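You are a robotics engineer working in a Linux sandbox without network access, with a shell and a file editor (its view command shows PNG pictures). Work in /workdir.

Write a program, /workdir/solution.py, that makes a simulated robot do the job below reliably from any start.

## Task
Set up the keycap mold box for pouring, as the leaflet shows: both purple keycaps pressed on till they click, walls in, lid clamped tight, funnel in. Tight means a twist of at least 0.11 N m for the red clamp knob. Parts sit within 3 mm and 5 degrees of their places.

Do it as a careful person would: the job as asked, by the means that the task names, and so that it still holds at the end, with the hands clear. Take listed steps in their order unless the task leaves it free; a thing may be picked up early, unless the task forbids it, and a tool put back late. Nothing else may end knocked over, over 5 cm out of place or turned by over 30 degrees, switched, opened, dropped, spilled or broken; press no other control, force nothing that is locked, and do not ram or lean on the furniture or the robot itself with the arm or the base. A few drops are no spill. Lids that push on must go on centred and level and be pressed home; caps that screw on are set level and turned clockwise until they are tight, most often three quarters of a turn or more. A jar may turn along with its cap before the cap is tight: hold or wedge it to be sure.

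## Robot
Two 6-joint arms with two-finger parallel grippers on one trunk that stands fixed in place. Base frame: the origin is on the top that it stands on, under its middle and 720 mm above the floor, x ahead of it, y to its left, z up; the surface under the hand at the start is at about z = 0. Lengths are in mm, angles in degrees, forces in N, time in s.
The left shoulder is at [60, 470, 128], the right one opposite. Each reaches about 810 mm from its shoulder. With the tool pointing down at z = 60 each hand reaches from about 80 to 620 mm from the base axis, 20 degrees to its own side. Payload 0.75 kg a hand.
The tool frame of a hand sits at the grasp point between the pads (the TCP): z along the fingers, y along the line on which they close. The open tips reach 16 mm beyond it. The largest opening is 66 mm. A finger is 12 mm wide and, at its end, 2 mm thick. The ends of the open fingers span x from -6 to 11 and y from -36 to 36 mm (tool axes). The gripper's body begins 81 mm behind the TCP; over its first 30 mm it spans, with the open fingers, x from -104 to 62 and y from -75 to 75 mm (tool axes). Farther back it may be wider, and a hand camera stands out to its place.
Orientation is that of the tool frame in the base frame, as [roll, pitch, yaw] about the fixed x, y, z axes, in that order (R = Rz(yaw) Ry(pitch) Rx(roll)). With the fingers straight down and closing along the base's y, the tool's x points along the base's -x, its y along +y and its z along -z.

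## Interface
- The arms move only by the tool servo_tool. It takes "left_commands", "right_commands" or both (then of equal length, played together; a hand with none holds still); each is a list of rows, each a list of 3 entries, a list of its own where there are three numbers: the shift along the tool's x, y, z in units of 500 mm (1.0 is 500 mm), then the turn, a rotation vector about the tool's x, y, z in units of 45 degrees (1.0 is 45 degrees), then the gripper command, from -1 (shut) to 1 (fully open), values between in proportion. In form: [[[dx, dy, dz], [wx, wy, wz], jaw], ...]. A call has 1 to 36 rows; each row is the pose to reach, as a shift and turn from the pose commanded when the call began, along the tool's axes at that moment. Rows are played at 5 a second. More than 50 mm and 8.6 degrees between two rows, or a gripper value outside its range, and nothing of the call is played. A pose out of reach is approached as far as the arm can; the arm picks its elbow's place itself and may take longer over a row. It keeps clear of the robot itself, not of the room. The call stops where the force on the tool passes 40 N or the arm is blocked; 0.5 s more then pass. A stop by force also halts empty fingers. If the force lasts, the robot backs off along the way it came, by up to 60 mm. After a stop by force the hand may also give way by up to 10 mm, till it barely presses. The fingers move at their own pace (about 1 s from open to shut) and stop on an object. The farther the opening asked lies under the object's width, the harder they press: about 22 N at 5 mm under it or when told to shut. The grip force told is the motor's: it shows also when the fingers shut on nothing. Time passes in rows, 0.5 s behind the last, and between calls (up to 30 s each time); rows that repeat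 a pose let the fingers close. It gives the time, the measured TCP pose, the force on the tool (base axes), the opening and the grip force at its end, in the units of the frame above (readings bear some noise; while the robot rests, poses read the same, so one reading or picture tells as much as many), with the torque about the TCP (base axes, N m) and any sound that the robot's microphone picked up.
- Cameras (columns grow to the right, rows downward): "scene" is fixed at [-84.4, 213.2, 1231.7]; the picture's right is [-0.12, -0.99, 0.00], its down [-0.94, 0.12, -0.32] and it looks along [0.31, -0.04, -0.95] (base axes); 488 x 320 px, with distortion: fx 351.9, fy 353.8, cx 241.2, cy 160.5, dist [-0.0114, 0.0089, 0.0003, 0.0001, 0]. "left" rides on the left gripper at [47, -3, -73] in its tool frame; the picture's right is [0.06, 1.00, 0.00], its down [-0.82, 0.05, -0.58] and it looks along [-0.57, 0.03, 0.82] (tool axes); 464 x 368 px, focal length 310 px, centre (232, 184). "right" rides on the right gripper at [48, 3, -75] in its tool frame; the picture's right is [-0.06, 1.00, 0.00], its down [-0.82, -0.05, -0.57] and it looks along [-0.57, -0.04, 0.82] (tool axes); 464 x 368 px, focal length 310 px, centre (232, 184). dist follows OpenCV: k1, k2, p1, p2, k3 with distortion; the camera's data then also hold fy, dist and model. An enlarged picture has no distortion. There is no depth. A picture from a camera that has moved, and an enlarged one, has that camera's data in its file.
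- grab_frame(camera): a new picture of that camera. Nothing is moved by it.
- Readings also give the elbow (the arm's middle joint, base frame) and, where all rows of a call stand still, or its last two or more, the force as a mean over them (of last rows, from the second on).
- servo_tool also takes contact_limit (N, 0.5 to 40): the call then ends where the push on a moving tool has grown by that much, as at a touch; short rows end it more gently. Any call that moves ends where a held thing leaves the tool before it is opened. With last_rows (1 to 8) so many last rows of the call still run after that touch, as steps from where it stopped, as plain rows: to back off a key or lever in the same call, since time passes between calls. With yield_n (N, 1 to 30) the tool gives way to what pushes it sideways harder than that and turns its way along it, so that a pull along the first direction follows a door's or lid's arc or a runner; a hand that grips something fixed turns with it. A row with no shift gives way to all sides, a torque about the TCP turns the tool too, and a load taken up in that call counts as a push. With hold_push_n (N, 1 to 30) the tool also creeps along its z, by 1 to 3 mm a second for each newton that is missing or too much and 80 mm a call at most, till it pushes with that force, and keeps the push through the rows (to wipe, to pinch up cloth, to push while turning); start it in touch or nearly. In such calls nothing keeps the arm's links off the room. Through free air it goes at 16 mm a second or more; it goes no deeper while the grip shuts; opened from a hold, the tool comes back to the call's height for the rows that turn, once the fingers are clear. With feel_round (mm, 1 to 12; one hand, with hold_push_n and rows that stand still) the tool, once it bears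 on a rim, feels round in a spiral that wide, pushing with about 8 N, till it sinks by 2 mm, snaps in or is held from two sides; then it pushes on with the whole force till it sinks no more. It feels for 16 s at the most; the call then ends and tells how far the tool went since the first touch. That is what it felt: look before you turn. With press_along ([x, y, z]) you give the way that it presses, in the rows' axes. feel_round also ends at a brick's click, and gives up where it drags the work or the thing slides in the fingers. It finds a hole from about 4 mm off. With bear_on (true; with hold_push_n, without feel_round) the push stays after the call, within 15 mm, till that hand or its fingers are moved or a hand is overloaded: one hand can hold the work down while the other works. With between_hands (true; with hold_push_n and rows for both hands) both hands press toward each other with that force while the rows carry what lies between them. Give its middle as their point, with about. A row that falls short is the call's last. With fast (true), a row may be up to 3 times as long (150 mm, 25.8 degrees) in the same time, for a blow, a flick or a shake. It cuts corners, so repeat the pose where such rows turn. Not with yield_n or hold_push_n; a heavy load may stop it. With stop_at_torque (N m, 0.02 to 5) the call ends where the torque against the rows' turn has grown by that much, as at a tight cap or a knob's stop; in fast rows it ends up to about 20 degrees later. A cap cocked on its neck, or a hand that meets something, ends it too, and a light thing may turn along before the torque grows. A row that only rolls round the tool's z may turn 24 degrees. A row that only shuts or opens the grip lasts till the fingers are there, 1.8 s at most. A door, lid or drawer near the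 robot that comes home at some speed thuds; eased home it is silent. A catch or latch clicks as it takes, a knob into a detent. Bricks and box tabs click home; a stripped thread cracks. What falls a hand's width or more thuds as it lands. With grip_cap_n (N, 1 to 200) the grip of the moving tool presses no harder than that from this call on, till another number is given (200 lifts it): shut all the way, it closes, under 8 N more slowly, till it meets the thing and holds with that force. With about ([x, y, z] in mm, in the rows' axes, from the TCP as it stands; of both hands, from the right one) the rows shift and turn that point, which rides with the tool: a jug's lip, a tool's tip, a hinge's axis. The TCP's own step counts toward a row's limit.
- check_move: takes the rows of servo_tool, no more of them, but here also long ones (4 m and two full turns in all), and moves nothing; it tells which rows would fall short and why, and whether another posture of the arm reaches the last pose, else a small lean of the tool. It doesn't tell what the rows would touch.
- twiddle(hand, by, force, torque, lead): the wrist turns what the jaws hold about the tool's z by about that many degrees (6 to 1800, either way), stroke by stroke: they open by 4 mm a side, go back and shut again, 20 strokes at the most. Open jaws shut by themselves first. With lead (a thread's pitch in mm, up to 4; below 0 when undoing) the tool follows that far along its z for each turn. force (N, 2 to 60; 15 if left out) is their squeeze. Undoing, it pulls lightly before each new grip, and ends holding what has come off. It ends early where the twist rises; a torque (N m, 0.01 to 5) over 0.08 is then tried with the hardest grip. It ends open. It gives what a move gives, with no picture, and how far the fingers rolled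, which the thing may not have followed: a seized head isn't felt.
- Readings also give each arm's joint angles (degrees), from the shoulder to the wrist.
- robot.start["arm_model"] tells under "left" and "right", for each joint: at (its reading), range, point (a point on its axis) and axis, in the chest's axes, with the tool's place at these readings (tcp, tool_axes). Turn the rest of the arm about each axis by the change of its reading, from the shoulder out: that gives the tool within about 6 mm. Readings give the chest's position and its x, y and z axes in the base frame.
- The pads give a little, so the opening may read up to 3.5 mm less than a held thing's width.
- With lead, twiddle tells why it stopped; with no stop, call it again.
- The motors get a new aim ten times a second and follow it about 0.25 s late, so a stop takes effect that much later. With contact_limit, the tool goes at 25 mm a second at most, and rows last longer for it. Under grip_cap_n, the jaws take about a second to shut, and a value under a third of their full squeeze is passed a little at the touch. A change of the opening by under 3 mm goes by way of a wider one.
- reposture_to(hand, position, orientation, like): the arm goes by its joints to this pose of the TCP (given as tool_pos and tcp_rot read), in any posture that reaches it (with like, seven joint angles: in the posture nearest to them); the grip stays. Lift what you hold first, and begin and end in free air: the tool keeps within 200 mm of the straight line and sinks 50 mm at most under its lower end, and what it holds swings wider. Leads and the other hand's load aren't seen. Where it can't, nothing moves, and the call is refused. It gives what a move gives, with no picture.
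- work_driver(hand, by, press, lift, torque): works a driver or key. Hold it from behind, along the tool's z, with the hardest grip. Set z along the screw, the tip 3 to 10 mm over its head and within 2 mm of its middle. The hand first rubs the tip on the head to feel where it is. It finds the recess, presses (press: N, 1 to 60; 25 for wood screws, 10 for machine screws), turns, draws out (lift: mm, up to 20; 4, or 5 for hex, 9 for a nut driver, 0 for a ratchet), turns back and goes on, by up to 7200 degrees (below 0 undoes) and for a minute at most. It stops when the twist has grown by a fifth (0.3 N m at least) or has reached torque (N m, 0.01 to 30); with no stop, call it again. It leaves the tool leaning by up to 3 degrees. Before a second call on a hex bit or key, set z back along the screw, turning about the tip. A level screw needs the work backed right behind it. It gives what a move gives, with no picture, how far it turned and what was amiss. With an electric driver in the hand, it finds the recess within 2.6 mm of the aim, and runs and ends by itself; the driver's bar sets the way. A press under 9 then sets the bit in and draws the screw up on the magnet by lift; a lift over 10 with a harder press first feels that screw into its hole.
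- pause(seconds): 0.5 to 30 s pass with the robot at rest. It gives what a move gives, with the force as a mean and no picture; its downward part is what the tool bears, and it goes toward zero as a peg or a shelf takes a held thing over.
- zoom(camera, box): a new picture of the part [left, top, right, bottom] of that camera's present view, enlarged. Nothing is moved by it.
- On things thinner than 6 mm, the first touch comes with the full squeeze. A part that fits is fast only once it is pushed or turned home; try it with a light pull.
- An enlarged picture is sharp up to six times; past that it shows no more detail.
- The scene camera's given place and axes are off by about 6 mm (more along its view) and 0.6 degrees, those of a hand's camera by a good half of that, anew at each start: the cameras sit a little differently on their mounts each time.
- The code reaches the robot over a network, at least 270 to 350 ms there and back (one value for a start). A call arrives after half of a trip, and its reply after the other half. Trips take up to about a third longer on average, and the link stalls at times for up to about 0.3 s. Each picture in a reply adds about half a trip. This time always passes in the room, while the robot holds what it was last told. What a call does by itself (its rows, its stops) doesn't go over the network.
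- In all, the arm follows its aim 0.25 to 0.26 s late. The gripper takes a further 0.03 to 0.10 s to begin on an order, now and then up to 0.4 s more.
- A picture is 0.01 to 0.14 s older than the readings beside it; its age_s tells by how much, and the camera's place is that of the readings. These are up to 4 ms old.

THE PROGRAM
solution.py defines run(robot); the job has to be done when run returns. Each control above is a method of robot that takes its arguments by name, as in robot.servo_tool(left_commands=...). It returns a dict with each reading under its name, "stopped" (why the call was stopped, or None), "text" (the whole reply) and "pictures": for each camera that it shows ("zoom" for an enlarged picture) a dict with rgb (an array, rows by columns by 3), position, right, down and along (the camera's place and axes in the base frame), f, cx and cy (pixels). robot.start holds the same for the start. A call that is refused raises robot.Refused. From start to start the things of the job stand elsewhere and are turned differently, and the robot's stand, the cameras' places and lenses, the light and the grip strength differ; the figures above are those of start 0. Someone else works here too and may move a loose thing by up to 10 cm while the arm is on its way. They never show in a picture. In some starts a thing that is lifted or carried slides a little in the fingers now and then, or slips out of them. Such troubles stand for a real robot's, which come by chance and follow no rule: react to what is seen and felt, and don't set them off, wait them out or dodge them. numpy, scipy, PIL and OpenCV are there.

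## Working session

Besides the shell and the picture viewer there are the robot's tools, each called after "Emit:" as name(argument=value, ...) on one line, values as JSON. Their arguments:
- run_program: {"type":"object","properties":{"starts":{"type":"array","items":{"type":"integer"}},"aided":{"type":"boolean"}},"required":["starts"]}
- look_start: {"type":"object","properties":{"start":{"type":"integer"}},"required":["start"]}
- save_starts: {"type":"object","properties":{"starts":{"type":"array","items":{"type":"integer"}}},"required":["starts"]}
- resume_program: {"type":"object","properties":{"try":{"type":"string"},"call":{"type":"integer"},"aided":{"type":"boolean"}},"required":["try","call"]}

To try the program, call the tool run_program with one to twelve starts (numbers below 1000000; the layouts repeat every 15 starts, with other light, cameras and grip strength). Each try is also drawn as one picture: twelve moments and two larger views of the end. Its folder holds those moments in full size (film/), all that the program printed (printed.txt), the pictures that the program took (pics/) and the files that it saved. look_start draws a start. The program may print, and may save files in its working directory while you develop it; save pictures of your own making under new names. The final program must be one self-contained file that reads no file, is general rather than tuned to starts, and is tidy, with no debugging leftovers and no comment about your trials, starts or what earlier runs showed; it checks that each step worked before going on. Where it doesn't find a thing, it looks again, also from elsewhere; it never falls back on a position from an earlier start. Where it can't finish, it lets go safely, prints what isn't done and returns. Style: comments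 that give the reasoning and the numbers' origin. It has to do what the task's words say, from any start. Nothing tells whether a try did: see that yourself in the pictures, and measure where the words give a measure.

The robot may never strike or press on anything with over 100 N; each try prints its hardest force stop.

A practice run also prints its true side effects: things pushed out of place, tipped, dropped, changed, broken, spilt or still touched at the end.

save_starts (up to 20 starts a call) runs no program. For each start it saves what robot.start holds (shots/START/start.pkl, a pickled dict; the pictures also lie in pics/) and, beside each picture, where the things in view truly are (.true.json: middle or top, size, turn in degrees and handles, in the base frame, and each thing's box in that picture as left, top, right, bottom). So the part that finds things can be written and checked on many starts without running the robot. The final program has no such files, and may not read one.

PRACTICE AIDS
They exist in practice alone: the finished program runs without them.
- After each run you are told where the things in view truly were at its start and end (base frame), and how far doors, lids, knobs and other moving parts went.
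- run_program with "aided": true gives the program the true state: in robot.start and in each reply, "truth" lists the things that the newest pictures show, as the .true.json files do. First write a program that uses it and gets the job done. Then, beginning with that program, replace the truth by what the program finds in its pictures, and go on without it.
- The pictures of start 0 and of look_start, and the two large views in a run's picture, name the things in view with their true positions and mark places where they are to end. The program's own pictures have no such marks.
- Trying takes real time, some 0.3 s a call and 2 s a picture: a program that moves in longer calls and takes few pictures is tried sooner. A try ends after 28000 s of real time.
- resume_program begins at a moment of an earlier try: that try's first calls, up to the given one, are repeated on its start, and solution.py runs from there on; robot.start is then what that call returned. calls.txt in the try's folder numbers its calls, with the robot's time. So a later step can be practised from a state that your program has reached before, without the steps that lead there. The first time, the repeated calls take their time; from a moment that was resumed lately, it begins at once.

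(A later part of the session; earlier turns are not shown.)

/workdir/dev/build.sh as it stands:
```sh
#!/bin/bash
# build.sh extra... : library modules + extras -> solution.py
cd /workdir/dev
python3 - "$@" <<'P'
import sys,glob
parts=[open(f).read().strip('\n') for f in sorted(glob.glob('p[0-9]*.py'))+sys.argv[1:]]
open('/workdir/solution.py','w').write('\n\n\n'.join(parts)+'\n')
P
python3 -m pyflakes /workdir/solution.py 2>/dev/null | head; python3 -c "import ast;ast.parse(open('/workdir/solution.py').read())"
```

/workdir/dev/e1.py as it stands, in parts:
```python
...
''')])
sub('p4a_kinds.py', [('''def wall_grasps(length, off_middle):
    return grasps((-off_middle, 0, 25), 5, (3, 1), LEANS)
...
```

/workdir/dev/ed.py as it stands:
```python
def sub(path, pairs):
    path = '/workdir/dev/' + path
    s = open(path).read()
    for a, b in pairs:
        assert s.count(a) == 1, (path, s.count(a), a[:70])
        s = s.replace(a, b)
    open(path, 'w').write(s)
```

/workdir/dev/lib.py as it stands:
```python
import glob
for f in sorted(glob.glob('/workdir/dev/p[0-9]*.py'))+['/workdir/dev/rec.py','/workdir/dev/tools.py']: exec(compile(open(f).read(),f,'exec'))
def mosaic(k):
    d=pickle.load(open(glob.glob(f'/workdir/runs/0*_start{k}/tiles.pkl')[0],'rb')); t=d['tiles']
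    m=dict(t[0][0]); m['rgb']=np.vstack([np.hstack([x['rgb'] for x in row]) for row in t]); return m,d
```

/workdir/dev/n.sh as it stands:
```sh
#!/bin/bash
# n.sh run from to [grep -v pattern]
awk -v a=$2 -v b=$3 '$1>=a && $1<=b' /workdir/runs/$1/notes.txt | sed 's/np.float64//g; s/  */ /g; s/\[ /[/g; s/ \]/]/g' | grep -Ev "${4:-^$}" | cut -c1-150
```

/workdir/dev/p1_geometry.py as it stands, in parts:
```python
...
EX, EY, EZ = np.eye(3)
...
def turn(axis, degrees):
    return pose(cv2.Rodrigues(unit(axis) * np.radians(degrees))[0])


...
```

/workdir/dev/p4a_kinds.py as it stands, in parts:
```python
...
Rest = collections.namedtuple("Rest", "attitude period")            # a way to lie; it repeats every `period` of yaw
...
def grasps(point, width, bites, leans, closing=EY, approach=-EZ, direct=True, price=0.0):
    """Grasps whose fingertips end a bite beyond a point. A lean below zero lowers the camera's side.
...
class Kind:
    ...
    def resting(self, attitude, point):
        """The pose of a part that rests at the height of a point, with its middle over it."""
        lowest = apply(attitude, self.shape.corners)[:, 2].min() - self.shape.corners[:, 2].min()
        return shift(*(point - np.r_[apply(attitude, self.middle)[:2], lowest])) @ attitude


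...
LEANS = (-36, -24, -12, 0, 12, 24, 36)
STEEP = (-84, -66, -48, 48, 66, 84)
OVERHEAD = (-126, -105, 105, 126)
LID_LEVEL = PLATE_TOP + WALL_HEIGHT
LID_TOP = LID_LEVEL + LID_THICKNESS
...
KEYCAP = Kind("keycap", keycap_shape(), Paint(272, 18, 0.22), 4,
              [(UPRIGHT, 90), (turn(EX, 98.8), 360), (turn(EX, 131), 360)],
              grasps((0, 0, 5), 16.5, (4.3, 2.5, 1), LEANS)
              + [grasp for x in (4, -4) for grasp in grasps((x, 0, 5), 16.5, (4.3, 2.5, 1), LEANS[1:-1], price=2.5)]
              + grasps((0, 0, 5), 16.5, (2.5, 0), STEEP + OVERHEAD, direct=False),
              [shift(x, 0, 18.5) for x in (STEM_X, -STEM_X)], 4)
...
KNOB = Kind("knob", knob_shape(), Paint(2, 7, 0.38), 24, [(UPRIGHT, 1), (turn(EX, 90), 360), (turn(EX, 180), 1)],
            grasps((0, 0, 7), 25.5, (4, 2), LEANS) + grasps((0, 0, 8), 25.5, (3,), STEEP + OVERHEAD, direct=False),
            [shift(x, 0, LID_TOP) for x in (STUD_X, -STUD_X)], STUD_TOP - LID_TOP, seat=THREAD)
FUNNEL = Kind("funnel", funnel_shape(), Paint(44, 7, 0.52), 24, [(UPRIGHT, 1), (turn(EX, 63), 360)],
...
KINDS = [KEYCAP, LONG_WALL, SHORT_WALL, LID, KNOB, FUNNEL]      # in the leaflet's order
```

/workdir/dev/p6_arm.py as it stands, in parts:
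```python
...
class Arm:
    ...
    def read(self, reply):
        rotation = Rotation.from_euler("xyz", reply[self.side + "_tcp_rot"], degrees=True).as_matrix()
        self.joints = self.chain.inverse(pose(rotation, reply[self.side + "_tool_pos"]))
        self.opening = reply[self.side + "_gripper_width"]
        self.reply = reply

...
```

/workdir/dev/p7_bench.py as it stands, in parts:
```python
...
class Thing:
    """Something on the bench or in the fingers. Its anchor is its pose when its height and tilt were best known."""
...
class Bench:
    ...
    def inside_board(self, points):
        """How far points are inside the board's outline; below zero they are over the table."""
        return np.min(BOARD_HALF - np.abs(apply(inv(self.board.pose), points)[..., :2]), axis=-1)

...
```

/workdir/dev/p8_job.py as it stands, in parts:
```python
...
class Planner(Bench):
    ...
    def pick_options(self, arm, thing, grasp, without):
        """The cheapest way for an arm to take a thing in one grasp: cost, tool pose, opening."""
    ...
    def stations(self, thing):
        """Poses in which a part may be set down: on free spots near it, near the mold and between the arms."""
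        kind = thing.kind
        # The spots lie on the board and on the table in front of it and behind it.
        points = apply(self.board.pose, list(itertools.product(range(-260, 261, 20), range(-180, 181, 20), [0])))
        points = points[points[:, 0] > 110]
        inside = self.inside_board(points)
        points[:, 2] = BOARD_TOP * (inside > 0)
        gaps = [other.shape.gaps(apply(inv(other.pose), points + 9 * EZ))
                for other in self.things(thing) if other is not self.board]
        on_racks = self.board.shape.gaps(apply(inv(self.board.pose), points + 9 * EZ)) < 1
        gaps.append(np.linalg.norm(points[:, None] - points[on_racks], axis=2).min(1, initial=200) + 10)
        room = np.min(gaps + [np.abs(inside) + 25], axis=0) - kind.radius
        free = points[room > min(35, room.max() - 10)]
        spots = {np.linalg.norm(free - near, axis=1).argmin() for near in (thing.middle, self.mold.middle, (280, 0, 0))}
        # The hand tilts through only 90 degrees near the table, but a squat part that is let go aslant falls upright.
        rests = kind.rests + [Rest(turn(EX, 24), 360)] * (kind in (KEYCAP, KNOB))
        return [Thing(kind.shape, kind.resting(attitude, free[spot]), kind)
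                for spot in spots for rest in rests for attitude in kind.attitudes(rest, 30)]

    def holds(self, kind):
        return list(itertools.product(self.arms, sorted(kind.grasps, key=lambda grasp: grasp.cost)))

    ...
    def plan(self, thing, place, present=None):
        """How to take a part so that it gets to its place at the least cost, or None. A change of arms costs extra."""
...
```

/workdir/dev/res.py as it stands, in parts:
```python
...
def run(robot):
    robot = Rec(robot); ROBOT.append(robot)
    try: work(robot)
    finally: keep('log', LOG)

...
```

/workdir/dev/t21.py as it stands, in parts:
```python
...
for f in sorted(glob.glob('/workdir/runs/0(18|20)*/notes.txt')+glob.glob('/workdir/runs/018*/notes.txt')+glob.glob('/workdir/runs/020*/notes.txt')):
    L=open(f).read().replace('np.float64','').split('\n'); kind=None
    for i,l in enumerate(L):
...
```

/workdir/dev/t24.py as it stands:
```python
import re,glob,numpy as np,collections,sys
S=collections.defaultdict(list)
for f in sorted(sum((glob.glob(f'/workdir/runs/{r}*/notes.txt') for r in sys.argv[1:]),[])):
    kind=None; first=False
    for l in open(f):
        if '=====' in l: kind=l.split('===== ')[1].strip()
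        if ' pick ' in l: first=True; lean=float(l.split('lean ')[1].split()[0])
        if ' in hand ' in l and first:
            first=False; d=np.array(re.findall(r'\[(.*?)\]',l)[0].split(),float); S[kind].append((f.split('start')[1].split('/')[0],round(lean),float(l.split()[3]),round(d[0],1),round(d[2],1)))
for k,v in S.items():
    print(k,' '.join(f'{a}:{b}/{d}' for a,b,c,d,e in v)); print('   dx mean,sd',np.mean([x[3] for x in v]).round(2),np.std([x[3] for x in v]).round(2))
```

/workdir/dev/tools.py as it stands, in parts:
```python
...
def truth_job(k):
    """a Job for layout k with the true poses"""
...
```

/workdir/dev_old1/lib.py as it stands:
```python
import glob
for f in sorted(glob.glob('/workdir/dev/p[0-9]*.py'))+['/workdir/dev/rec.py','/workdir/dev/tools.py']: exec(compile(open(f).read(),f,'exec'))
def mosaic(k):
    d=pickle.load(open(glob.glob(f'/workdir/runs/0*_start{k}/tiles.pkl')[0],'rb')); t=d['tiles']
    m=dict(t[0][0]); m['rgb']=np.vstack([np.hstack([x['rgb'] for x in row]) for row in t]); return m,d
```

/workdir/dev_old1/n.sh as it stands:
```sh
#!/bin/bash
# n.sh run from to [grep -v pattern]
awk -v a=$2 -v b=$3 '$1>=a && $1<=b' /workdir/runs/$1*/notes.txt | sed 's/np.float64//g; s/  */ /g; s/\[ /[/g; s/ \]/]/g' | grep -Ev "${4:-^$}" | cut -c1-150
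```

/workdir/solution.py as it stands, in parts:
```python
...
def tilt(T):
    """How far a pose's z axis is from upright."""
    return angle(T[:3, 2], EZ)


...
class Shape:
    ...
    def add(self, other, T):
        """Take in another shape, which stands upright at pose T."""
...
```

```bash
cd /workdir/dev; cat p5_chain.py; cat > t28.py <<'E'
exec(open('/workdir/dev/lib.py').read())
import cProfile,pstats
J=truth_job(4); t=[t for t in J.loose if t.kind is KNOB][0]
st=J.stations(t); print(len(st),len(J.holds(KNOB)))
def f():
    for s in st[:30:5]:
        for arm,g in J.holds(KNOB): J.pick_options(arm,s,g,t)
cProfile.run('f()','/tmp/prof'); pstats.Stats('/tmp/prof').sort_stats('cumtime').print_stats(14)
E
OMP_NUM_THREADS=1 python3 t28.py | cut -c1-130 | tail -24; tail -2 /tmp/mock4/notes.txt | cut -c1-100
```

```text
# ======================================================================================
# The arms
# ======================================================================================

# Waist, shoulder, elbow, forearm roll, wrist bend and wrist roll; the third reading is no joint.
JOINTS = [0, 1, 3, 4, 5, 6]
# Planned poses keep about 10 degrees from the joints' stops, and away from a straight elbow or
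# wrist, where a small move of the tool needs a large one of the joints.
LOWEST = np.array([-160, -90, 28, -95, 20, -163])
HIGHEST = np.array([160, 64, 168, 95, 116, 163])


class Chain:
    """The geometry of one arm. With all joints at zero it points up, the elbow kinked forward."""

    def __init__(self, model, chest):
        _, self.shoulder, elbow, _, wrist, _ = np.array(model["point"])[JOINTS] + chest
        self.upper, self.fore = norm(elbow - self.shoulder), norm(wrist - elbow)
        self.hand = norm(np.array(model["tcp"]) + chest - wrist)
        self.kink = model["at"][3] - angle(elbow - self.shoulder, wrist - elbow)

    def forward(self, q):
        return (shift(*self.shoulder) @ turn(EZ, -q[0]) @ turn(EY, q[1] + self.kink) @ shift(z=self.upper)
                @ turn(EY, q[2] - self.kink) @ shift(z=self.fore)
                @ turn(EZ, -q[3]) @ turn(EY, q[4]) @ turn(EZ, -q[5]) @ shift(z=self.hand))

    def bulk(self, q):
        """A rough shape round the upper arm, the forearm and the hand."""
        T, s = self.forward(q), Shape()
        elbow = self.shoulder + apply(turn(EZ, -q[0]) @ turn(EY, q[1] + self.kink), self.upper * EZ)
        points = [self.shoulder, elbow, T[:3, 3] - self.hand * T[:3, 2], T[:3, 3]]
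        ball = unit([way for way in itertools.product((-1, 0, 1), repeat=3) if any(way)])
        for a, b, radius in zip(points, points[1:], (55, 65, 90)):
            s.solid(np.vstack([a + radius * ball, b + radius * ball]))
        return s

    def inverse(self, T):
        """The joint angles for a tool pose, elbow up. Out of reach, the arm is stretched toward it."""
        wrist = T[:3, 3] - self.hand * T[:3, 2] - self.shoulder
        cosine = (wrist @ wrist - self.upper ** 2 - self.fore ** 2) / (2 * self.upper * self.fore)
        bend = np.arccos(np.clip(cosine, -1, 1))
        slope = (np.arctan2(norm(wrist[:2]), wrist[2])
                 - np.arctan2(self.fore * np.sin(bend), self.upper + self.fore * np.cos(bend)))
        M = (turn(EY, -np.degrees(slope + bend)) @ turn(EZ, -heading(wrist)) @ T)[:3, :3]
        return np.array([-heading(wrist), np.degrees(slope) - self.kink, np.degrees(bend) + self.kink,
                         -heading(M[:2, 2]), angle(M[:, 2], EZ), -heading((-M[2, 0], M[2, 1]))])
Tue Dec 22 01:48:48 2026    /tmp/prof

         3919846 function calls (3919822 primitive calls) in 21.744 seconds

   Ordered by: cumulative time
   List reduced from 143 to 14 due to restriction <14>

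   ncalls  tottime  percall  cumtime  percall filename:lineno(function)
        1    0.000    0.000   21.744   21.744 {built-in method builtins.exec}
        1    0.000    0.000   21.744   21.744 <string>:1(<module>)
        1    0.004    0.004   21.744   21.744 /workdir/dev/t28.py:5(f)
      288    0.215    0.001   21.739    0.075 /workdir/dev/p8_job.py:48(pick_options)
     1644    0.289    0.000   15.070    0.009 /workdir/dev/p7_bench.py:95(clearance)
  842/818    0.005    0.000   13.595    0.017 {built-in method builtins.all}
     2293    0.042    0.000   13.593    0.006 /workdir/dev/p8_job.py:60(<genexpr>)
    44388    2.380    0.000   10.905    0.000 /workdir/dev/p2_shape.py:102(distance)
    10991    0.051    0.000    5.064    0.000 /workdir/dev/p6_arm.py:42(solve)
    10991    0.988    0.000    5.014    0.000 /workdir/dev/p5_chain.py:37(inverse)
     3152    0.041    0.000    4.542    0.001 /workdir/dev/p8_job.py:23(strain)
    10915    2.167    0.000    4.385    0.000 /workdir/dev/p2_shape.py:98(gaps)
   324623    3.930    0.000    3.930    0.000 {method 'reduce' of 'numpy.ufunc' objects}
     7335    0.090    0.000    3.663    0.000 /workdir/dev/p6_arm.py:49(room)


350   leaning 0.7 [ 0.72 -1.81 -3.11 -5.79 -4.41  3.31] tilt 16.81
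350   earlier 0.99 0.05 new 1.0 179.94
```

```bash
for i in $(seq 56); do [ -s /tmp/m4.txt ] && break; sleep 10; done; cat /tmp/m4.txt;  grep -n "TROUBLE\|station\|pick\|set down" /tmp/mock4/notes.txt | tail -12 | cut -c1-130
```

```text
! the left arm was stopped on its way (the held thing left the tool); ! no grasp takes the knob to its place; ! no grasp takes the knob to its place; The mold box is ready for pouring.

time 760
long wall [-0.1 23.9 31. ] short wall [43.9  0.  31. ] long wall [ -0.1 -23.9  31. ] short wall [-44.   0.  31.] lid [-0.9 -0.  51. ] funnel [-0.9  0.7 64. ] keycap [14.9  0.  25.9] knob [-68.    0.   60.9] keycap [-15.1   0.   25.9] knob [68.  -0.  60.9] 131:116 pick long wall left 0.7 score 0.89 lean 0.02 tilt 0.02 height 0.35 [-0.08 -0.26  0.39 -0.02  0.05 -0.02]
182:158 pick long wall left 0.6 score 0.9 lean 0.03 tilt 0.03 height 0.39 [-0.01 -0.11  0.26 -0.07  0.01 -0.01]
233:200 pick short wall left 1.2 score 0.83 lean 0.03 tilt 0.03 height 0.36 [ 0.02 -0.04  0.21  0.01  0.01  0.04]
282:242 pick short wall left 1.3 score 0.83 lean 0.03 tilt 0.03 height 0.43 [-0.06 -0.04  0.14 -0.    0.    0.03]
332:283 pick lid left 1.1 score 0.99 lean 11.78 tilt 0.22 height 8.02 [ 0.18 -0.69  0.75  0.27  0.02  0.04]
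375:320 pick knob left 1.1 score 0.99 lean 11.93 tilt 0.07 height 0.08 [-0.38  0.05 -0.16 -0.72  1.35 -6.73]
385:331 TROUBLE the left arm was stopped on its way (the held thing left the tool)
396:350 TROUBLE no grasp takes the knob to its place
413:357 pick knob left 2.2 score 1.0 lean 12.05 tilt 0.05 height 0.02 [ 0.31 -0.79 -0.   -0.05 -0.01 -1.67]
470:393 TROUBLE no grasp takes the knob to its place
500:404 pick knob left 7.1 score 0.95 lean 11.94 tilt 0.06 height -0.02 [ 0.74 -0.09 -0.14 -0.06  0.02  5.49]
698:648 pick funnel left 0.2 score 0.71 lean 0.04 tilt 0.04 height -0.08 [ 0.16 -0.03 -0.01  0.01  0.01 -1.04]
```

```bash
cd /workdir/dev; cat > t29.py <<'E'
exec(open('/workdir/dev/lib.py').read())
J=truth_job(4); t=[t for t in J.loose if t.kind is KNOB][0]
spot=J.stations(t)[0].middle; print(spot)
for deg in (180,105,90,40,24):
  st=[Thing(KNOB.shape,KNOB.resting(turn(EZ,y)@turn(EX,deg),np.r_[spot[:2],7*(J.inside_board(spot)>0)]),KNOB) for y in ((0,) if deg==180 else range(0,360,60))]
  ok={}
  for lean in (-144,-126,-105,-84,-66,-48,-36,0,36,48,66,84,105,126,144):
    for pt,b in (((0,0,8),3),):
      g=grasps(pt,25.5,(b,),(lean,),direct=False)[0]
      c=min(J.pick_options(a,s,g,t)[0] for s in st for a in J.arms[:1])
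      if c<99: ok[lean]=round(float(c),1)
  print(deg,ok,flush=True)
E
OMP_NUM_THREADS=1 python3 t29.py
```

```text
[235.    0.   13.9]
180 {-144: 10.8, 144: 0.9}
105 {-144: 0.6, -126: 0.4, -105: 0.3, -84: 0.5, 66: 0.6, 84: 0.4, 105: 0.3, 126: 0.5}
90 {-126: 0.6, -105: 0.4, -84: 0.2, -66: 0.5, 48: 0.7, 66: 0.5, 84: 0.3, 105: 0.4, 126: 12.2}
40 {-84: 0.7, -66: 0.5, -48: 0.3, -36: 0.2, 0: 0.6, 36: 0.3, 48: 0.2, 66: 0.7}
24 {-66: 0.7, -48: 0.5, -36: 0.4, 0: 0.5, 36: 0.2, 48: 0.7}
```

```bash
cd /workdir/dev; python3 - <<'E'
from ed import sub
sub('p8_job.py',[('''        # The hand tilts through only 90 degrees near the table, but a squat part that is let go aslant falls upright.
        rests = kind.rests + [Rest(turn(EX, 24), 360)] * (kind in (KEYCAP, KNOB))
''','''        # The hand tilts through only 90 degrees near the table, but a part that is let go aslant falls the rest of the way.
        rests = kind.rests + [Rest(turn(EX, degrees), 360) for degrees in {KEYCAP: [24], KNOB: [30, 106]}.get(kind, [])]
''')])
sub('p4a_kinds.py',[('''STEEP = (-84, -66, -48, 48, 66, 84)
OVERHEAD = (-126, -105, 105, 126)
''','''STEEP = (-84, -66, -48, 48, 66, 84)
'''),('grasps((0, 0, 5), 16.5, (2.5, 0), STEEP + OVERHEAD, direct=False)','grasps((0, 0, 5), 16.5, (2.5, 0), (-126, -105, *STEEP, 105, 126), direct=False)'),
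('''grasps((0, 0, 7), 25.5, (4, 2), LEANS) + grasps((0, 0, 8), 25.5, (3,), STEEP + OVERHEAD, direct=False),''','''grasps((0, 0, 7), 25.5, (4, 2), LEANS)
            + grasps((0, 0, 8), 25.5, (3,), (-150, -120, *STEEP, 105, 138), direct=False),''')])
E
cat > t30.py <<'E'
exec(open('/workdir/dev/lib.py').read())
J=truth_job(4); t=[t for t in J.loose if t.kind is KNOB][0]
spot=J.stations(t)[0].middle
for kind in KINDS[:4]:
    for place in kind.places: J.mold.shape.add(kind.shape,place)
t0=time.time()
for pos in (spot,(330,-60,0),(150,230,0),(420,180,0)):
  for deg in (180,90):
    t.pose=KNOB.resting(turn(EZ,40)@turn(EX,deg),np.r_[pos[:2],7*(J.inside_board(np.array(pos,float))>0)])
    p=J.plan(t,KNOB.places[0]); print(pos,deg,p and (round(p.cost,1),round(180-tilt(p.pick)),round(180-tilt(p.grasp.pose))),round(time.time()-t0),flush=True)
E
(OMP_NUM_THREADS=1 python3 t30.py > /tmp/t30.txt 2>&1 &); ./build.sh rec.py; python3 -m py_compile ../solution.py && echo ok
```

```text
ok
```

Emit:
run_program(starts=[0,1,5,8], aided=true)

```text
start 0: the program ran to its end; ended at 1455 s after 749 calls; force stops 0; side effects: none; picture: runs/021_start0/film.png
truly, at the start (base frame, mm): mold box base middle [189.0, 39.0, 40.0], turned 103.0 degrees; long mold wall middle [328.0, 364.0, 24.0], turned -90.0 degrees; short mold wall middle [328.0, 272.0, 24.0], turned -90.0 degrees; long mold wall middle [273.0, 364.0, 24.0], turned -90.0 degrees; short mold wall middle [273.0, 272.0, 24.0], turned -90.0 degrees; white mold lid middle [309.0, -69.0, 18.0], turned -90.0 degrees; yellow pouring funnel middle [233.0, -150.0, 28.0], turned -22.0 degrees; purple master keycap middle [399.0, 240.0, 8.0], turned -17.0 degrees; red clamp knob middle [357.0, 109.0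, 14.0], turned -110.0 degrees; purple master keycap middle [348.0, 203.0, 15.0], turned -97.0 degrees; red clamp knob middle [150.0, 225.0, 11.0], turned 136.0 degrees; folded purple t-shirt middle [321.0, -331.0, 31.0], turned -89.0 degrees; folded purple t-shirt middle [314.0, -326.0, 10.0], turned -91.0 degrees; teal t-shirt middle [556.0, -339.0, 28.0]; mold box kit board middle [268.0, 134.0, 11.0], turned -90.0 degrees; leaflet middle [534.0, 548.0, 133.0], turned -85.0 degrees
truly, at the end (base frame, mm): mold box base middle [189.0, 48.0, 40.0], turned 100.0 degrees; long mold wall middle [165.0, 43.0, 38.0], turned -80.0 degrees; white mold lid middle [190.0, 48.0, 58.0], turned -80.0 degrees; yellow pouring funnel middle [190.0, 49.0, 70.0], turned -17.0 degrees; purple master keycap middle [191.0, 33.0, 33.0], turned -80.0 degrees; red clamp knob middle [177.0, 114.0, 68.0], turned -102.0 degrees; red clamp knob middle [201.0, -19.0, 68.0], turned -13.0 degrees; orange t-shirt middle [308.0, 619.0, 28.0]; leaflet middle [534.0, 548.0, 133.0], turned -85.0 degrees; folded purple t-shirt middle [321.0, -331.0, 31.0], turned -89.0 degrees; folded purple t-shirt middle [314.0, -326.0, 10.0], turned -91.0 degrees
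! the knob doesn't lie as it seemed; The mold box is ready for pouring.

start 1: the program ran to its end; ended at 1462 s after 751 calls; force stops 0; side effects: none; picture: runs/021_start1/film.png
truly, at the start (base frame, mm): mold box base middle [243.0, 150.0, 40.0], turned 82.0 degrees; long mold wall middle [332.0, 374.0, 24.0], turned -90.0 degrees; short mold wall middle [332.0, 282.0, 24.0], turned -90.0 degrees; long mold wall middle [277.0, 374.0, 24.0], turned -90.0 degrees; short mold wall middle [277.0, 282.0, 24.0], turned -90.0 degrees; white mold lid middle [312.0, -58.0, 18.0], turned -90.0 degrees; yellow pouring funnel middle [359.0, 99.0, 28.0], turned -73.0 degrees; purple master keycap middle [360.0, 344.0, 15.0], turned 130.0 degrees; red clamp knob middle [176.0, 26.0, 14.0], turned -153.0 degrees; purple master keycap middle [433.0, 190.0, 8.0], turned -163.0 degrees; red clamp knob middle [340.0, 217.0, 14.0], turned -128.0 degrees; folded purple t-shirt middle [321.0, -331.0, 31.0], turned -89.0 degrees; folded purple t-shirt middle [314.0, -326.0, 10.0], turned -91.0 degrees; teal t-shirt middle [556.0, -339.0, 28.0]; leaflet middle [523.0, 465.0, 133.0], turned -89.0 degrees; orange t-shirt middle [308.0, 619.0, 28.0]
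truly, at the end (base frame, mm): mold box base middle [240.0, 149.0, 40.0], turned 83.0 degrees; long mold wall middle [216.0, 151.0, 38.0], turned -97.0 degrees; white mold lid middle [240.0, 148.0, 58.0], turned -97.0 degrees; yellow pouring funnel middle [240.0, 147.0, 70.0], turned -98.0 degrees; purple master keycap middle [238.0, 134.0, 33.0], turned 172.0 degrees; red clamp knob middle [231.0, 81.0, 68.0], turned -162.0 degrees; red clamp knob middle [248.0, 216.0, 68.0], turned -44.0 degrees; orange t-shirt middle [308.0, 619.0, 28.0]; folded purple t-shirt middle [321.0, -331.0, 31.0], turned -89.0 degrees; leaflet middle [523.0, 465.0, 133.0], turned -89.0 degrees; folded purple t-shirt middle [314.0, -326.0, 10.0], turned -91.0 degrees
! the left arm was stopped on its way (stopped in row 1 (left hand): the held thing left the; The mold box is ready for pouring.

start 5: the program ran to its end; ended at 1500 s after 697 calls; force stops 0; side effects: none; picture: runs/021_start5/film.png
truly, at the start (base frame, mm): mold box base middle [142.0, 171.0, 37.0], turned -98.0 degrees; long mold wall middle [335.0, 370.0, 24.0], turned -90.0 degrees; short mold wall middle [335.0, 278.0, 24.0], turned -90.0 degrees; long mold wall middle [280.0, 370.0, 24.0], turned -90.0 degrees; short mold wall middle [280.0, 278.0, 24.0], turned -90.0 degrees; white mold lid middle [315.0, -62.0, 18.0], turned -90.0 degrees; yellow pouring funnel middle [263.0, 152.0, 28.0], turned -152.0 degrees; purple master keycap middle [178.0, 450.0, 11.0], turned 83.0 degrees; red clamp knob middle [248.0, 262.0, 14.0], turned -68.0 degrees; purple master keycap middle [183.0, 504.0, 8.0], turned 135.0 degrees; red clamp knob middle [396.0, 162.0, 9.0], turned 47.0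 degrees; folded purple t-shirt middle [321.0, -331.0, 31.0], turned -89.0 degrees; folded purple t-shirt middle [314.0, -326.0, 10.0], turned -91.0 degrees; teal t-shirt middle [556.0, -339.0, 28.0]; mold box kit board middle [275.0, 140.0, 11.0], turned -90.0 degrees; leaflet middle [540.0, 496.0, 133.0], turned -87.0 degrees
truly, at the end (base frame, mm): mold box base middle [140.0, 167.0, 37.0], turned -97.0 degrees; long mold wall middle [116.0, 170.0, 32.0], turned -97.0 degrees; white mold lid middle [137.0, 166.0, 55.0], turned -97.0 degrees; yellow pouring funnel middle [136.0, 166.0, 67.0], turned -48.0 degrees; red clamp knob middle [145.0, 235.0, 65.0], turned -7.0 degrees; red clamp knob middle [129.0, 100.0, 65.0], turned 74.0 degrees; orange t-shirt middle [307.0, 618.0, 28.0]; leaflet middle [540.0, 496.0, 133.0], turned -87.0 degrees
! the keycap isn't where it was; The mold box is ready for pouring.

start 8: the program ran to its end; ended at 1591 s after 769 calls; force stops 0; side effects: none; picture: runs/021_start8/film.png
truly, at the start (base frame, mm): mold box base middle [160.0, 141.0, 38.0], turned 170.0 degrees; long mold wall middle [335.0, 370.0, 24.0], turned -90.0 degrees; short mold wall middle [335.0, 278.0, 24.0], turned -90.0 degrees; long mold wall middle [280.0, 370.0, 24.0], turned -90.0 degrees; short mold wall middle [280.0, 278.0, 24.0], turned -90.0 degrees; white mold lid middle [315.0, -62.0, 18.0], turned -90.0 degrees; yellow pouring funnel middle [378.0, 145.0, 28.0], turned 22.0 degrees; purple master keycap middle [232.0, 264.0, 15.0], turned -76.0 degrees; red clamp knob middle [169.0, -24.0, 14.0], turned 85.0 degrees; red clamp knob middle [206.0, -183.0, 7.0], turned -28.0 degrees; folded purple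 t-shirt middle [321.0, -331.0, 31.0], turned -89.0 degrees; folded purple t-shirt middle [314.0, -326.0, 10.0], turned -91.0 degrees; teal t-shirt middle [556.0, -339.0, 28.0]; leaflet middle [528.0, 534.0, 133.0], turned -91.0 degrees; mold box kit board middle [275.0, 140.0, 11.0], turned -90.0 degrees; orange t-shirt middle [308.0, 619.0, 28.0]
truly, at the end (base frame, mm): mold box base middle [155.0, 144.0, 37.0], turned 162.0 degrees; long mold wall middle [147.0, 121.0, 35.0], turned -18.0 degrees; white mold lid middle [152.0, 143.0, 55.0], turned -18.0 degrees; yellow pouring funnel middle [151.0, 143.0, 67.0], turned 123.0 degrees; red clamp knob middle [218.0, 123.0, 69.0], turned -154.0 degrees; purple master keycap middle [169.0, 139.0, 31.0], turned -107.0 degrees; orange t-shirt middle [308.0, 619.0, 28.0]; leaflet middle [528.0, 534.0, 133.0], turned -91.0 degrees
! the knob isn't where it was; The mold box is ready for pouring.
```

```bash
cd /workdir; cat /tmp/t30.txt; grep -h "   short" runs/021*/notes.txt | awk '{print $3, $4}' | sort -k2 -n | tail -5 | tr '\n' ';'; echo; python3 dev/t24.py 021; grep -n "TROUBLE" runs/021*/notes.txt | cut -c1-140; for r in runs/021*; do echo $r; awk '/=====/{k=$3} k=="knob" && /  down/{l=$0} k=="knob" && /in place/ && l{print l; print $0; l=""}' $r/notes.txt | sed 's/np.float64//g; s/  */ /g' | cut -c1-100; grep "fine" $r/notes.txt | awk '{printf "%s ", $3}'; echo; done
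```

```text
[235.    0.   13.9] 180 (np.float64(35.7), 30, 150) 153
[235.    0.   13.9] 90 (np.float64(17.8), 24, 66) 157
(330, -60, 0) 180 None 161
(330, -60, 0) 90 None 166
(150, 230, 0) 180 (np.float64(35.5), 30, 150) 171
(150, 230, 0) 90 (np.float64(20.4), 6, 84) 176
(420, 180, 0) 180 None 181
(420, 180, 0) 90 (np.float64(22.1), 6, 84) 185
0.55 5.52;0.55 5.62;0.55 5.64;0.55 5.72;0.27 6.8;
keycap 0:0/0.1 0:0/-0.4 1:12/0.2 1:0/0.6 1:14/-0.1 5:24/0.5 5:0/0.8 8:0/-0.1 8:24/-0.3
   dx mean,sd 0.14 0.39
long wall 0:0/-1.1 0:0/-0.7 1:0/0.1 1:0/-0.1 5:0/-0.2 5:0/0.4 8:0/-0.5 8:0/-0.8
   dx mean,sd -0.36 0.47
short wall 0:0/-0.8 0:0/-1.2 1:0/-0.3 1:0/-0.3 5:0/-0.4 5:0/0.4 8:0/-1.0 8:0/-0.1
   dx mean,sd -0.46 0.48
lid 0:0/0.3 1:12/0.0 5:12/0.2 8:12/0.1
   dx mean,sd 0.15 0.11
knob 0:0/-0.6 0:27/-0.1 1:0/-0.9 1:0/-0.1 5:2/-0.3 5:13/-0.2 8:24/-0.1 8:1/-0.2
   dx mean,sd -0.31 0.27
funnel 0:0/0.4 1:0/-0.6 5:0/0.4 8:0/-0.1
   dx mean,sd 0.03 0.41
runs/021_start0/notes.txt:558:405 TROUBLE the knob doesn't lie as it seemed
runs/021_start1/notes.txt:151:119 TROUBLE the left arm was stopped on its way (stopped in row 1 (left hand): the held thing left the tool; t
runs/021_start5/notes.txt:57:55 TROUBLE the keycap isn't where it was
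runs/021_start8/notes.txt:572:416 TROUBLE the knob isn't where it was
runs/021_start0
392 down 0.85 0.0 True [1.76 5.01] [0.0, -0.1, 13.5]
398 in place 0.96 248 [-0.33 1.17 6.13 -0.81 0.47 -0. ]
448 down 0.85 0.0 True [1.29 5.63] [1.8, -6.2, 14.6]
454 in place 0.96 247 [-0.52 0.94 7.21 -0.58 0.27 -0. ]
0.07 0.09 0.11 0.07 0.08 0.12 0.12 0.18 0.18 0.17 0.18 0.25 0.32 0.19 0.22 0.24 0.2 0.16 0.17 0.19 0.2 0.14 0.15 0.13 0.07 0.09 0.11 0.19 0.27 0.33 
runs/021_start1
433 down 0.85 0.0 True [1.83 5.09] [-1.9, 2.6, 18.5]
439 in place 0.95 248 [ 0.93 -0.39 5.13 -0.06 0.68 0. ]
474 down 0.85 0.0 True [1.16 5.7 ] [-1.3, 3.4, 16.7]
480 in place 0.94 247 [ 0.59 -0.04 5.6 -0.2 0.65 0. ]
0.22 0.25 0.23 0.25 0.16 0.26 0.33 
runs/021_start5
388 down 0.85 0.0 True [1.21 5.56] [-3.2, 8.0, 24.4]
394 in place 0.96 247 [ 0.83 0.07 6.77 -0.7 0.61 0. ]
423 down 0.85 0.0 True [0.17 6.01] [-2.0, 1.7, 17.8]
429 in place 0.96 248 [ 0.4 0.28 6.16 -0.63 0.09 0. ]
0.07 0.22 0.21 0.25 0.25 0.19 0.19 0.12 0.25 0.21 
runs/021_start8
454 down 0.85 0.0 True [2.54 6.09] [-1.7, 3.1, 12.2]
460 in place 0.98 264 [ 0.19 -0.04 5.88 0.35 0.3 -0. ]
497 down 0.85 0.0 True [2.04 4.68] [0.1, 0.4, 12.1]
503 in place 0.97 247 [-0.08 -0.46 7.35 0.07 0.54 0. ]
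0.27 0.35 0.24 0.36 0.22 0.39 
```

View /workdir/runs/021_start1/film.png

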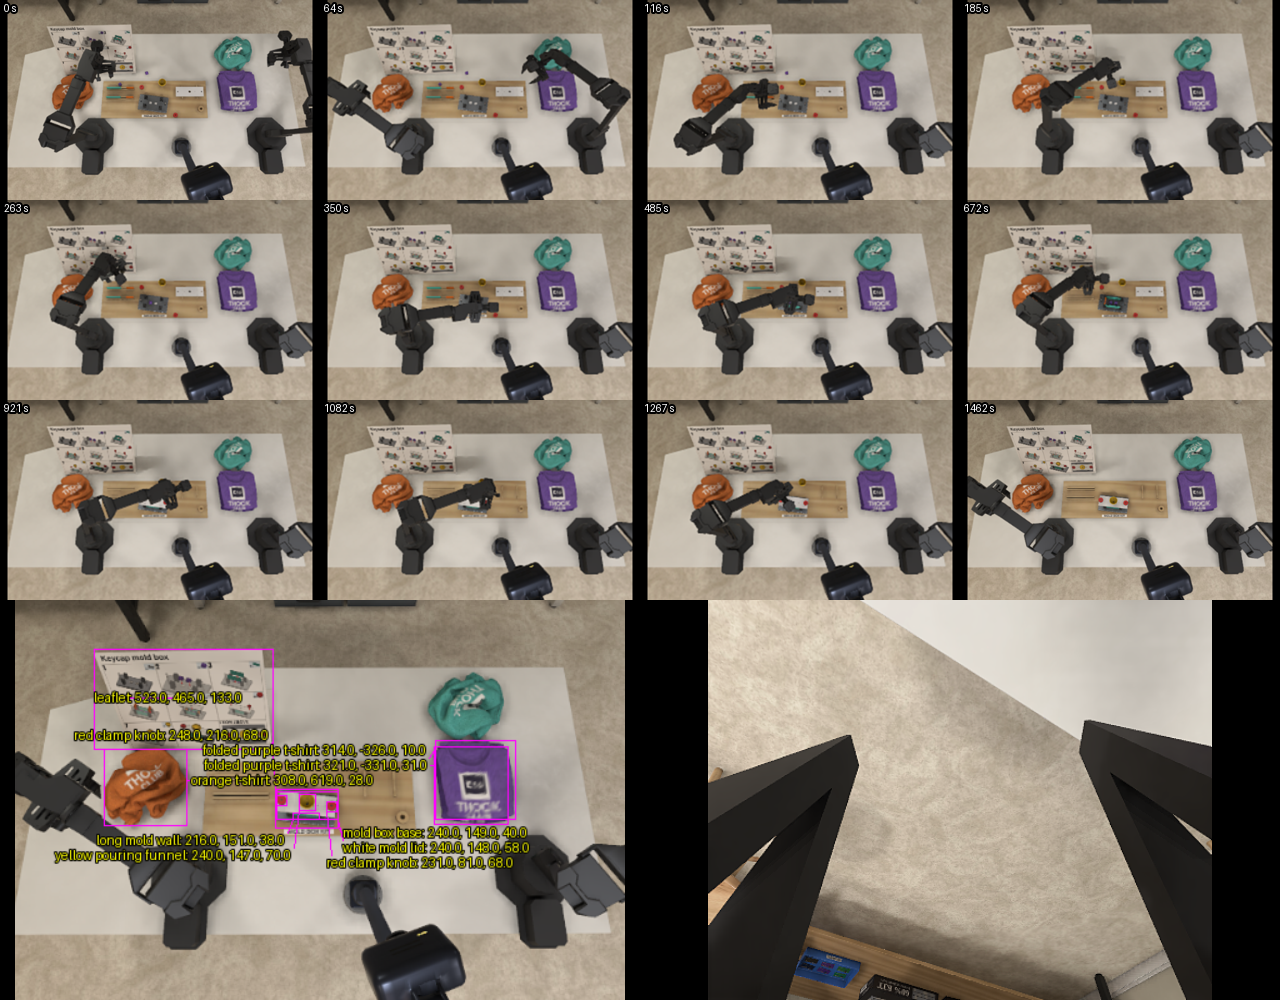

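```bash
cd /workdir; for r in runs/018* runs/020* runs/021*; do awk -v r=${r#runs/} '/  stroke/ && $4=="True"{n++; s+=$5; q+=$5*$5} /  fine/{f=f" "$3} /  gripped/{if(f!="" && substr(f,length(f))!="|") f=f" |"} END{if(n) printf "%s free n=%d mean %.3f sd %.3f :%s\n", r,n,s/n,sqrt(q/n-s*s/n/n),f}' $r/notes.txt; done | cut -c1-230; dev/n.sh 021_start1 100 125 "free|level|leaning|short|located" | cut -c1-140
```

```text
018_start11 free n=15 mean 0.017 sd 0.032 : 0.18 0.31 0.35 | 0.05 0.17 0.22 0.29 | 0.28 0.45
018_start12 free n=18 mean 0.027 sd 0.025 : 0.1 0.13 0.09 0.15 0.15 0.16 0.13 0.16 0.18 0.24 0.19 0.2 0.28 | 0.28 0.3 | 0.21 0.21 0.22
018_start13 free n=13 mean 0.022 sd 0.032 : 0.28 0.33 | 0.28 0.29 | 0.26 0.36
018_start14 free n=13 mean 0.014 sd 0.042 : 0.15 0.15 0.09 0.1 0.05 0.18 0.01 0.02 0.15 0.14 0.24 0.24 | 0.26 0.35 | 0.15 0.17 0.13 0.13 0.25 0.23
018_start2 free n=13 mean 0.037 sd 0.035 : 0.17 0.23 0.24 | 0.0 0.07 0.19 0.25 0.21 | 0.23 0.37
018_start4 free n=12 mean 0.018 sd 0.031 : 0.17 0.07 0.01 0.09 0.15 0.25 0.24 | 0.07 0.1 0.17 0.13 0.16 0.22 0.33 | 0.19 -0.04 0.1 0.07 0.13 0.22 0.22
018_start6 free n=15 mean 0.024 sd 0.037 : 0.19 0.22 0.26 | 0.09 0.14 0.17 0.19 0.19 0.27 0.27 | 0.21 0.28
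018_start7 free n=13 mean 0.019 sd 0.025 : 0.17 0.24 0.27 | 0.2 0.25 0.29 | 0.32 0.4
018_start8 free n=12 mean 0.017 sd 0.043 : 0.17 0.33 0.35 | -0.04 0.02 0.08 0.05 0.03 0.09 0.07 0.16 0.16 0.18 0.25 0.15 0.22 | 0.19 0.32 0.39
018_start9 free n=13 mean 0.024 sd 0.026 : 0.1 0.21 0.27 0.27 | 0.19 0.22 0.14 0.17 0.13 0.15 0.3 | -0.02 0.1 0.15 0.36 0.46
020_start0 free n=6 mean 0.013 sd 0.026 :
020_start14 free n=13 mean 0.022 sd 0.035 : 0.0 0.02 0.05 0.07 0.1 0.14 0.13 0.14 0.19 0.19 0.19 0.17 0.27 0.19 0.21 0.26 | 0.22 0.21 0.31 | 0.27 0.26
021_start0 free n=13 mean 0.015 sd 0.032 : 0.07 0.09 0.11 0.07 0.08 0.12 0.12 0.18 0.18 0.17 0.18 0.25 0.32 | 0.19 0.22 0.24 | 0.2 0.16 0.17 0.19 0.2 0.14 0.15 0.13 0.07 0.09 0.11 0.19 0.27 0.33
021_start1 free n=12 mean 0.014 sd 0.037 : 0.22 0.25 | 0.23 0.25 | 0.16 0.26 0.33
021_start5 free n=12 mean 0.045 sd 0.039 : 0.07 0.22 0.21 | 0.25 0.25 | 0.19 0.19 0.12 0.25 0.21
021_start8 free n=12 mean 0.029 sd 0.030 : 0.27 0.35 | 0.24 0.36 | 0.22 0.39
102 at [-0.37 0.49 -0.67 0.35 0.23 0.08]
103 grip 15.2 32.9 [0.04 0.58 0.81 0.25 0.03 0.08]
110 at [-0.29 -0.82 -1.49 -0.1 0.15 -0.22]
111 grip 15.6 33.7 [-0.19 -1.02 -1.19 -0.1 0.15 -0.21]
114 in hand 0.76 244 [0.61 0.11 1.1 0.46 0.07 -0.62] opening 15.5
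114 slid? 0.79 243 [0.78 0.15 0.74 0.55 0.03 -0.58]
114 v033 held 0.76
114 TRUE rel [209.39 -88.72 69.] yaw 47.0 tilt 3 base [243.0, 150.0, 40.0] 82.0 0 est rel [209. -86.53 70.12]
116 in hand 0.87 235 [-0.05 0.11 0.07 0.01 0.04 0.06] opening 15.5
116 slid? 0.88 237 [0.12 0.13 -0.37 0.01 0.04 0.07]
116 v034 held 0.87
116 TRUE rel [-16.26 0.74 94.] yaw 89.0 tilt 3 base [243.0, 150.0, 40.0] 82.0 0 est rel [-16.72 1.42 93.94]
119 STOP stopped in row 1 (left hand): the held thing left the tool; the commanded pose is now the measured one
119 TROUBLE the left arm was stopped on its way (stopped in row 1 (left hand): the held thing left the tool; the commanded pose is now the m
```

```bash
cd /workdir; dev/n.sh 021_start0 396 425 "short|located" | cut -c1-140; dev/n.sh 021_start0 615 720 "short|located|v1" | cut -c1-140 | tail -62
```

```text
398 in place 0.96 248 [-0.33 1.17 6.13 -0.81 0.47 -0.]
398 v105 after
398 ===== knob
400 v106 knob [(0.86)]
401 v107 knob [(0.9)]
401 free 0.99 255 [-0. 0.01 -0.07 -0.3 -0.01 0.62] tilt 29.75 z 5.18
401 level 0.0 0.4 [-4.9 0.36 -5.24 23.87 23.02 -90.12] z 0.02
401 level 7.0 0.6 [-4.09 -0.11 1.77 22.9 23.58 -86.47] z 7.02
401 leaning 0.99 [-0.07 0.06 -0.64 -1.11 0.23 2.42] tilt 29.51
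401 free 1.0 255 [7.26 0.97 1.06 -1.87 -18.55 4.88] tilt 29.5 z 4.56
401 level 0.0 0.41 [2.44 1.27 -3.47 7.83 9.23 -85.96] z 0.02
401 level 7.0 0.59 [3.2 0.77 3.69 7.63 9.33 -83.89] z 7.19
401 leaning 0.99 [7.25 0.97 1.05 -2.5 -18.52 6.8] tilt 29.46
401 earlier 0.99 29.46 new 0.99 29.51
405 free 0.98 249 [-0.18 0.24 -0.06 0.77 0.43 1.14] tilt 29.11 z 4.55
405 level 0.0 0.58 [-5.15 -0.2 -4.6 23.36 23.09 -89.35] z 0.01
405 level 7.0 0.91 [-5.27 0.06 2.48 23.03 23.24 -88.28] z 7.09
405 leaning 0.97 [-0.18 0.24 -0.16 0.72 0.5 1.31] tilt 29.03
405 v108 close 0.91
405 pick knob left 0.8 score 0.91 lean 0.08 tilt 0.08 height 1.52 [3.66 0.19 6.47 -0.23 29.44 -0.47]
405 TRUE [150.0, 224.0, 11.0] 137.0 29 est-true [-4.02 -0.64 2.99]
405 TROUBLE the knob doesn't lie as it seemed
409 v109 knob [(0.86)]
410 v110 knob [(0.88)]
410 free 0.99 255 [0.01 -0.02 -0.04 -0.05 -0.04 -0.03] tilt 29.97 z 5.34
410 level 0.0 0.51 [-3.86 -1.04 -5.29 22.82 23.98 -86.71] z 0.09
410 level 7.0 0.62 [-3.98 1.2 1.63 23.27 23.71 -88.55] z 7.01
410 leaning 0.98 [-0.06 -0.26 -0.82 0.87 0.15 -1.86] tilt 29.79
410 free 0.88 216 [0.73 0.82 4.58 -11.18 4.25 -0.93] tilt 11.95 z 11.67
410 level 0.0 0.44 [0.86 -1. -7.06 0.09 0.02 -112.66] z 0.03
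410 level 7.0 0.65 [1.36 1.4 -0.01 0.06 0.02 -111.69] z 7.08
410 leaning 0.67 [0.51 -0.6 0.3 -11.44 5.24 7.94] tilt 12.56
410 earlier 0.88 11.95 new 0.98 29.79
414 free 0.98 249 [-0.59 -0.54 0.07 0.36 0.44 -0.03] tilt 29.35 z 4.63
414 level 0.0 0.53 [2. -0.81 -4.47 22.95 23.67 -87.15] z 0.09
414 level 7.0 0.57 [-5.84 -0.78 2.29 23.35 23.49 -88.69] z 6.85
414 leaning 0.98 [-0.56 -0.54 -0.24 -0.07 2.44 0.93] tilt 27.35
414 v111 close 0.98
414 pick knob left 1.5 score 0.98 lean 27.35 tilt 27.35 height 0.09 [0.21 -0.62 0.03 -0.07 2.44 0.93]
414 TRUE [150.0, 224.0, 11.0] 137.0 29 est-true [-2.46 -1.32 -0.55]
420 at [0.19 1.53 0.57 0.13 0.07 -0.1]
421 grip 24.2 21.9 [0.2 0.53 0.27 -0.05 0.17 -0.19]
424 in hand 0.94 217 [-0.11 0.02 0.03 -0.05 0.09 -0.11] opening 24.2
424 v112 held 0.94
424 TRUE rel [190.98 -4.07 64.] yaw 37.0 tilt 28 base [188.0, 38.0, 40.0] 103.0 0 est rel [188.9 -4.37 63.21]
617 fine 0.08 -0.85 2.5
618 fine 0.12 -1.02 2.5
619 fine 0.12 -1.3 4.5
620 fine 0.18 -1.07 4.4
621 fine 0.18 -1.27 4.1
622 fine 0.17 -1.22 6.1
623 fine 0.18 -1.32 6.4
624 fine 0.25 -1.56 6.8
625 fine 0.32 -1.73 1.4
625 TRUE rel [68.45 -0.24 61.] yaw -200.0 tilt 0 base [189.0, 44.0, 40.0] 102.0 0 est rel [67.43 1.02 60.09]
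631 in place 1.0 162 [-0.5 0.83 2.01 -0.77 -0.46 0.]
634 in place 0.94 248 [-0.92 0.19 0.85 -0.24 -0.4 -0.]
634 knob 1 right -160 160 0.85 [(2124.6310824961265), (1849.3029912017182)]
642 gripped 23.9 [0.59 -0.63 -0.67 -0.31 -0.15 -0.05]
645 stroke 319.22 True 0.03 24.1 -0.4
645 TRUE rel [-67.08 0.81 61.] yaw -45.0 tilt 0 base [188.0, 46.0, 40.0] 101.0 0 est rel [-67. 1.62 59.87]
650 gripped 24.3 [-0.89 -1.24 0.15 -0.4 0.05 -0.15]
652 STOP stopped in row 7 (right hand): the torque grew by the amount asked; the commanded pose is now the measured one
652 stroke 61.95 False -0.02 24.2 -0.3
652 TRUE rel [-68.06 1. 61.] yaw -108.0 tilt 0 base [188.0, 46.0, 40.0] 101.0 0 est rel [-70.18 0.35 60.67]
657 in place 0.94 248 [-1.06 0.85 0.41 -0.68 -0.43 -0.]
657 knob 1 right -160 160 0.41 [(2124.6310824961265), (2230.468004265429)]
664 gripped 23.9 [-0.78 -0.49 -1.03 -0.43 0.06 0.27]
666 fine 0.19 -1.54 0.8
667 fine 0.22 -1.5 3.9
668 fine 0.24 -1.49 4.9
668 TRUE rel [-68.25 0.02 61.] yaw -113.0 tilt 0 base [189.0, 46.0, 40.0] 101.0 0 est rel [-68.41 -0.25 59.35]
674 in place 1.0 162 [-0.55 0.99 2.41 -0.9 -0.5 0.]
677 in place 0.94 249 [-0.06 0.95 0.8 -0.69 0.55 -0.]
677 knob 0 left -160 160 0.8 [(2124.6310824961265), (2235.3511521888454)]
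684 gripped 24.7 [-0.89 -0.33 -0.19 -0.09 -0.07 0.06]
686 fine 0.2 -0.94 5.9
687 fine 0.16 -0.95 4.3
688 fine 0.17 -0.61 5.8
689 fine 0.19 -1.61 3.2
690 fine 0.2 -1.39 2.6
691 fine 0.14 -1.07 0.9
692 fine 0.15 -1.26 1.6
693 fine 0.13 -1.04 2.2
694 fine 0.07 -0.66 3.2
695 fine 0.09 -0.43 3.0
696 fine 0.11 -0.93 3.4
697 fine 0.19 -1.24 3.3
698 fine 0.27 -1.83 2.5
699 fine 0.33 -2.21 2.6
699 TRUE rel [68.25 -0.02 61.] yaw -202.0 tilt 0 base [189.0, 46.0, 40.0] 101.0 0 est rel [66.78 1.24 60.17]
705 in place 1.0 162 [-0.55 0.99 1.88 -0.91 -0.51 0.]
705 ===== funnel
708 free 0.93 432 [-0.01 -0.03 0.08 -0.02 -0. -0.01] tilt 0.25 z 6.29
708 level 7.0 0.95 [-0.15 -0.35 0.76 -0.25 0.05 -9.74] z 6.98
708 leaning 0.95 [-0.14 -0.22 0.76 -0.05 0. 3.83] tilt 0.21
708 free 0.93 432 [-0.04 -0.32 2.97 -1.84 -2.3 0.04] tilt 0.27 z 6.25
708 level 7.0 0.95 [-0.16 -0.66 3.7 -2.38 -1.99 -15.05] z 6.98
708 leaning 0.95 [-0.16 -0.54 3.7 -1.82 -2.37 3.86] tilt 0.21
708 earlier 0.95 0.01 new 0.95 0.01
712 free 0.99 433 [0.19 0.55 -0.89 -0.14 0.11 -0.] tilt 0.17 z 6.09
712 level 7.0 0.99 [0.05 0.33 0.01 0. 0.01 151.41] z 6.98
712 leaning 0.99 [0.03 0.3 -0. -0.08 0.05 2.75] tilt 0.08
712 pick funnel right 0.2 score 0.99 lean 0.02 tilt 0.02 height -0.02 [-0.01 0.39 0. -0.03 0.02 1.39]
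712 TRUE [233.0, -150.0, 28.0] -22.0 0 est-true [-2.18 -1.01 -0.02]
718 at [0.16 -1.01 0.11 0.1 -0.11 0.19]
719 grip 41.2 21.7 [0.46 -1.01 0.21 0.1 -0.11 0.09]
```

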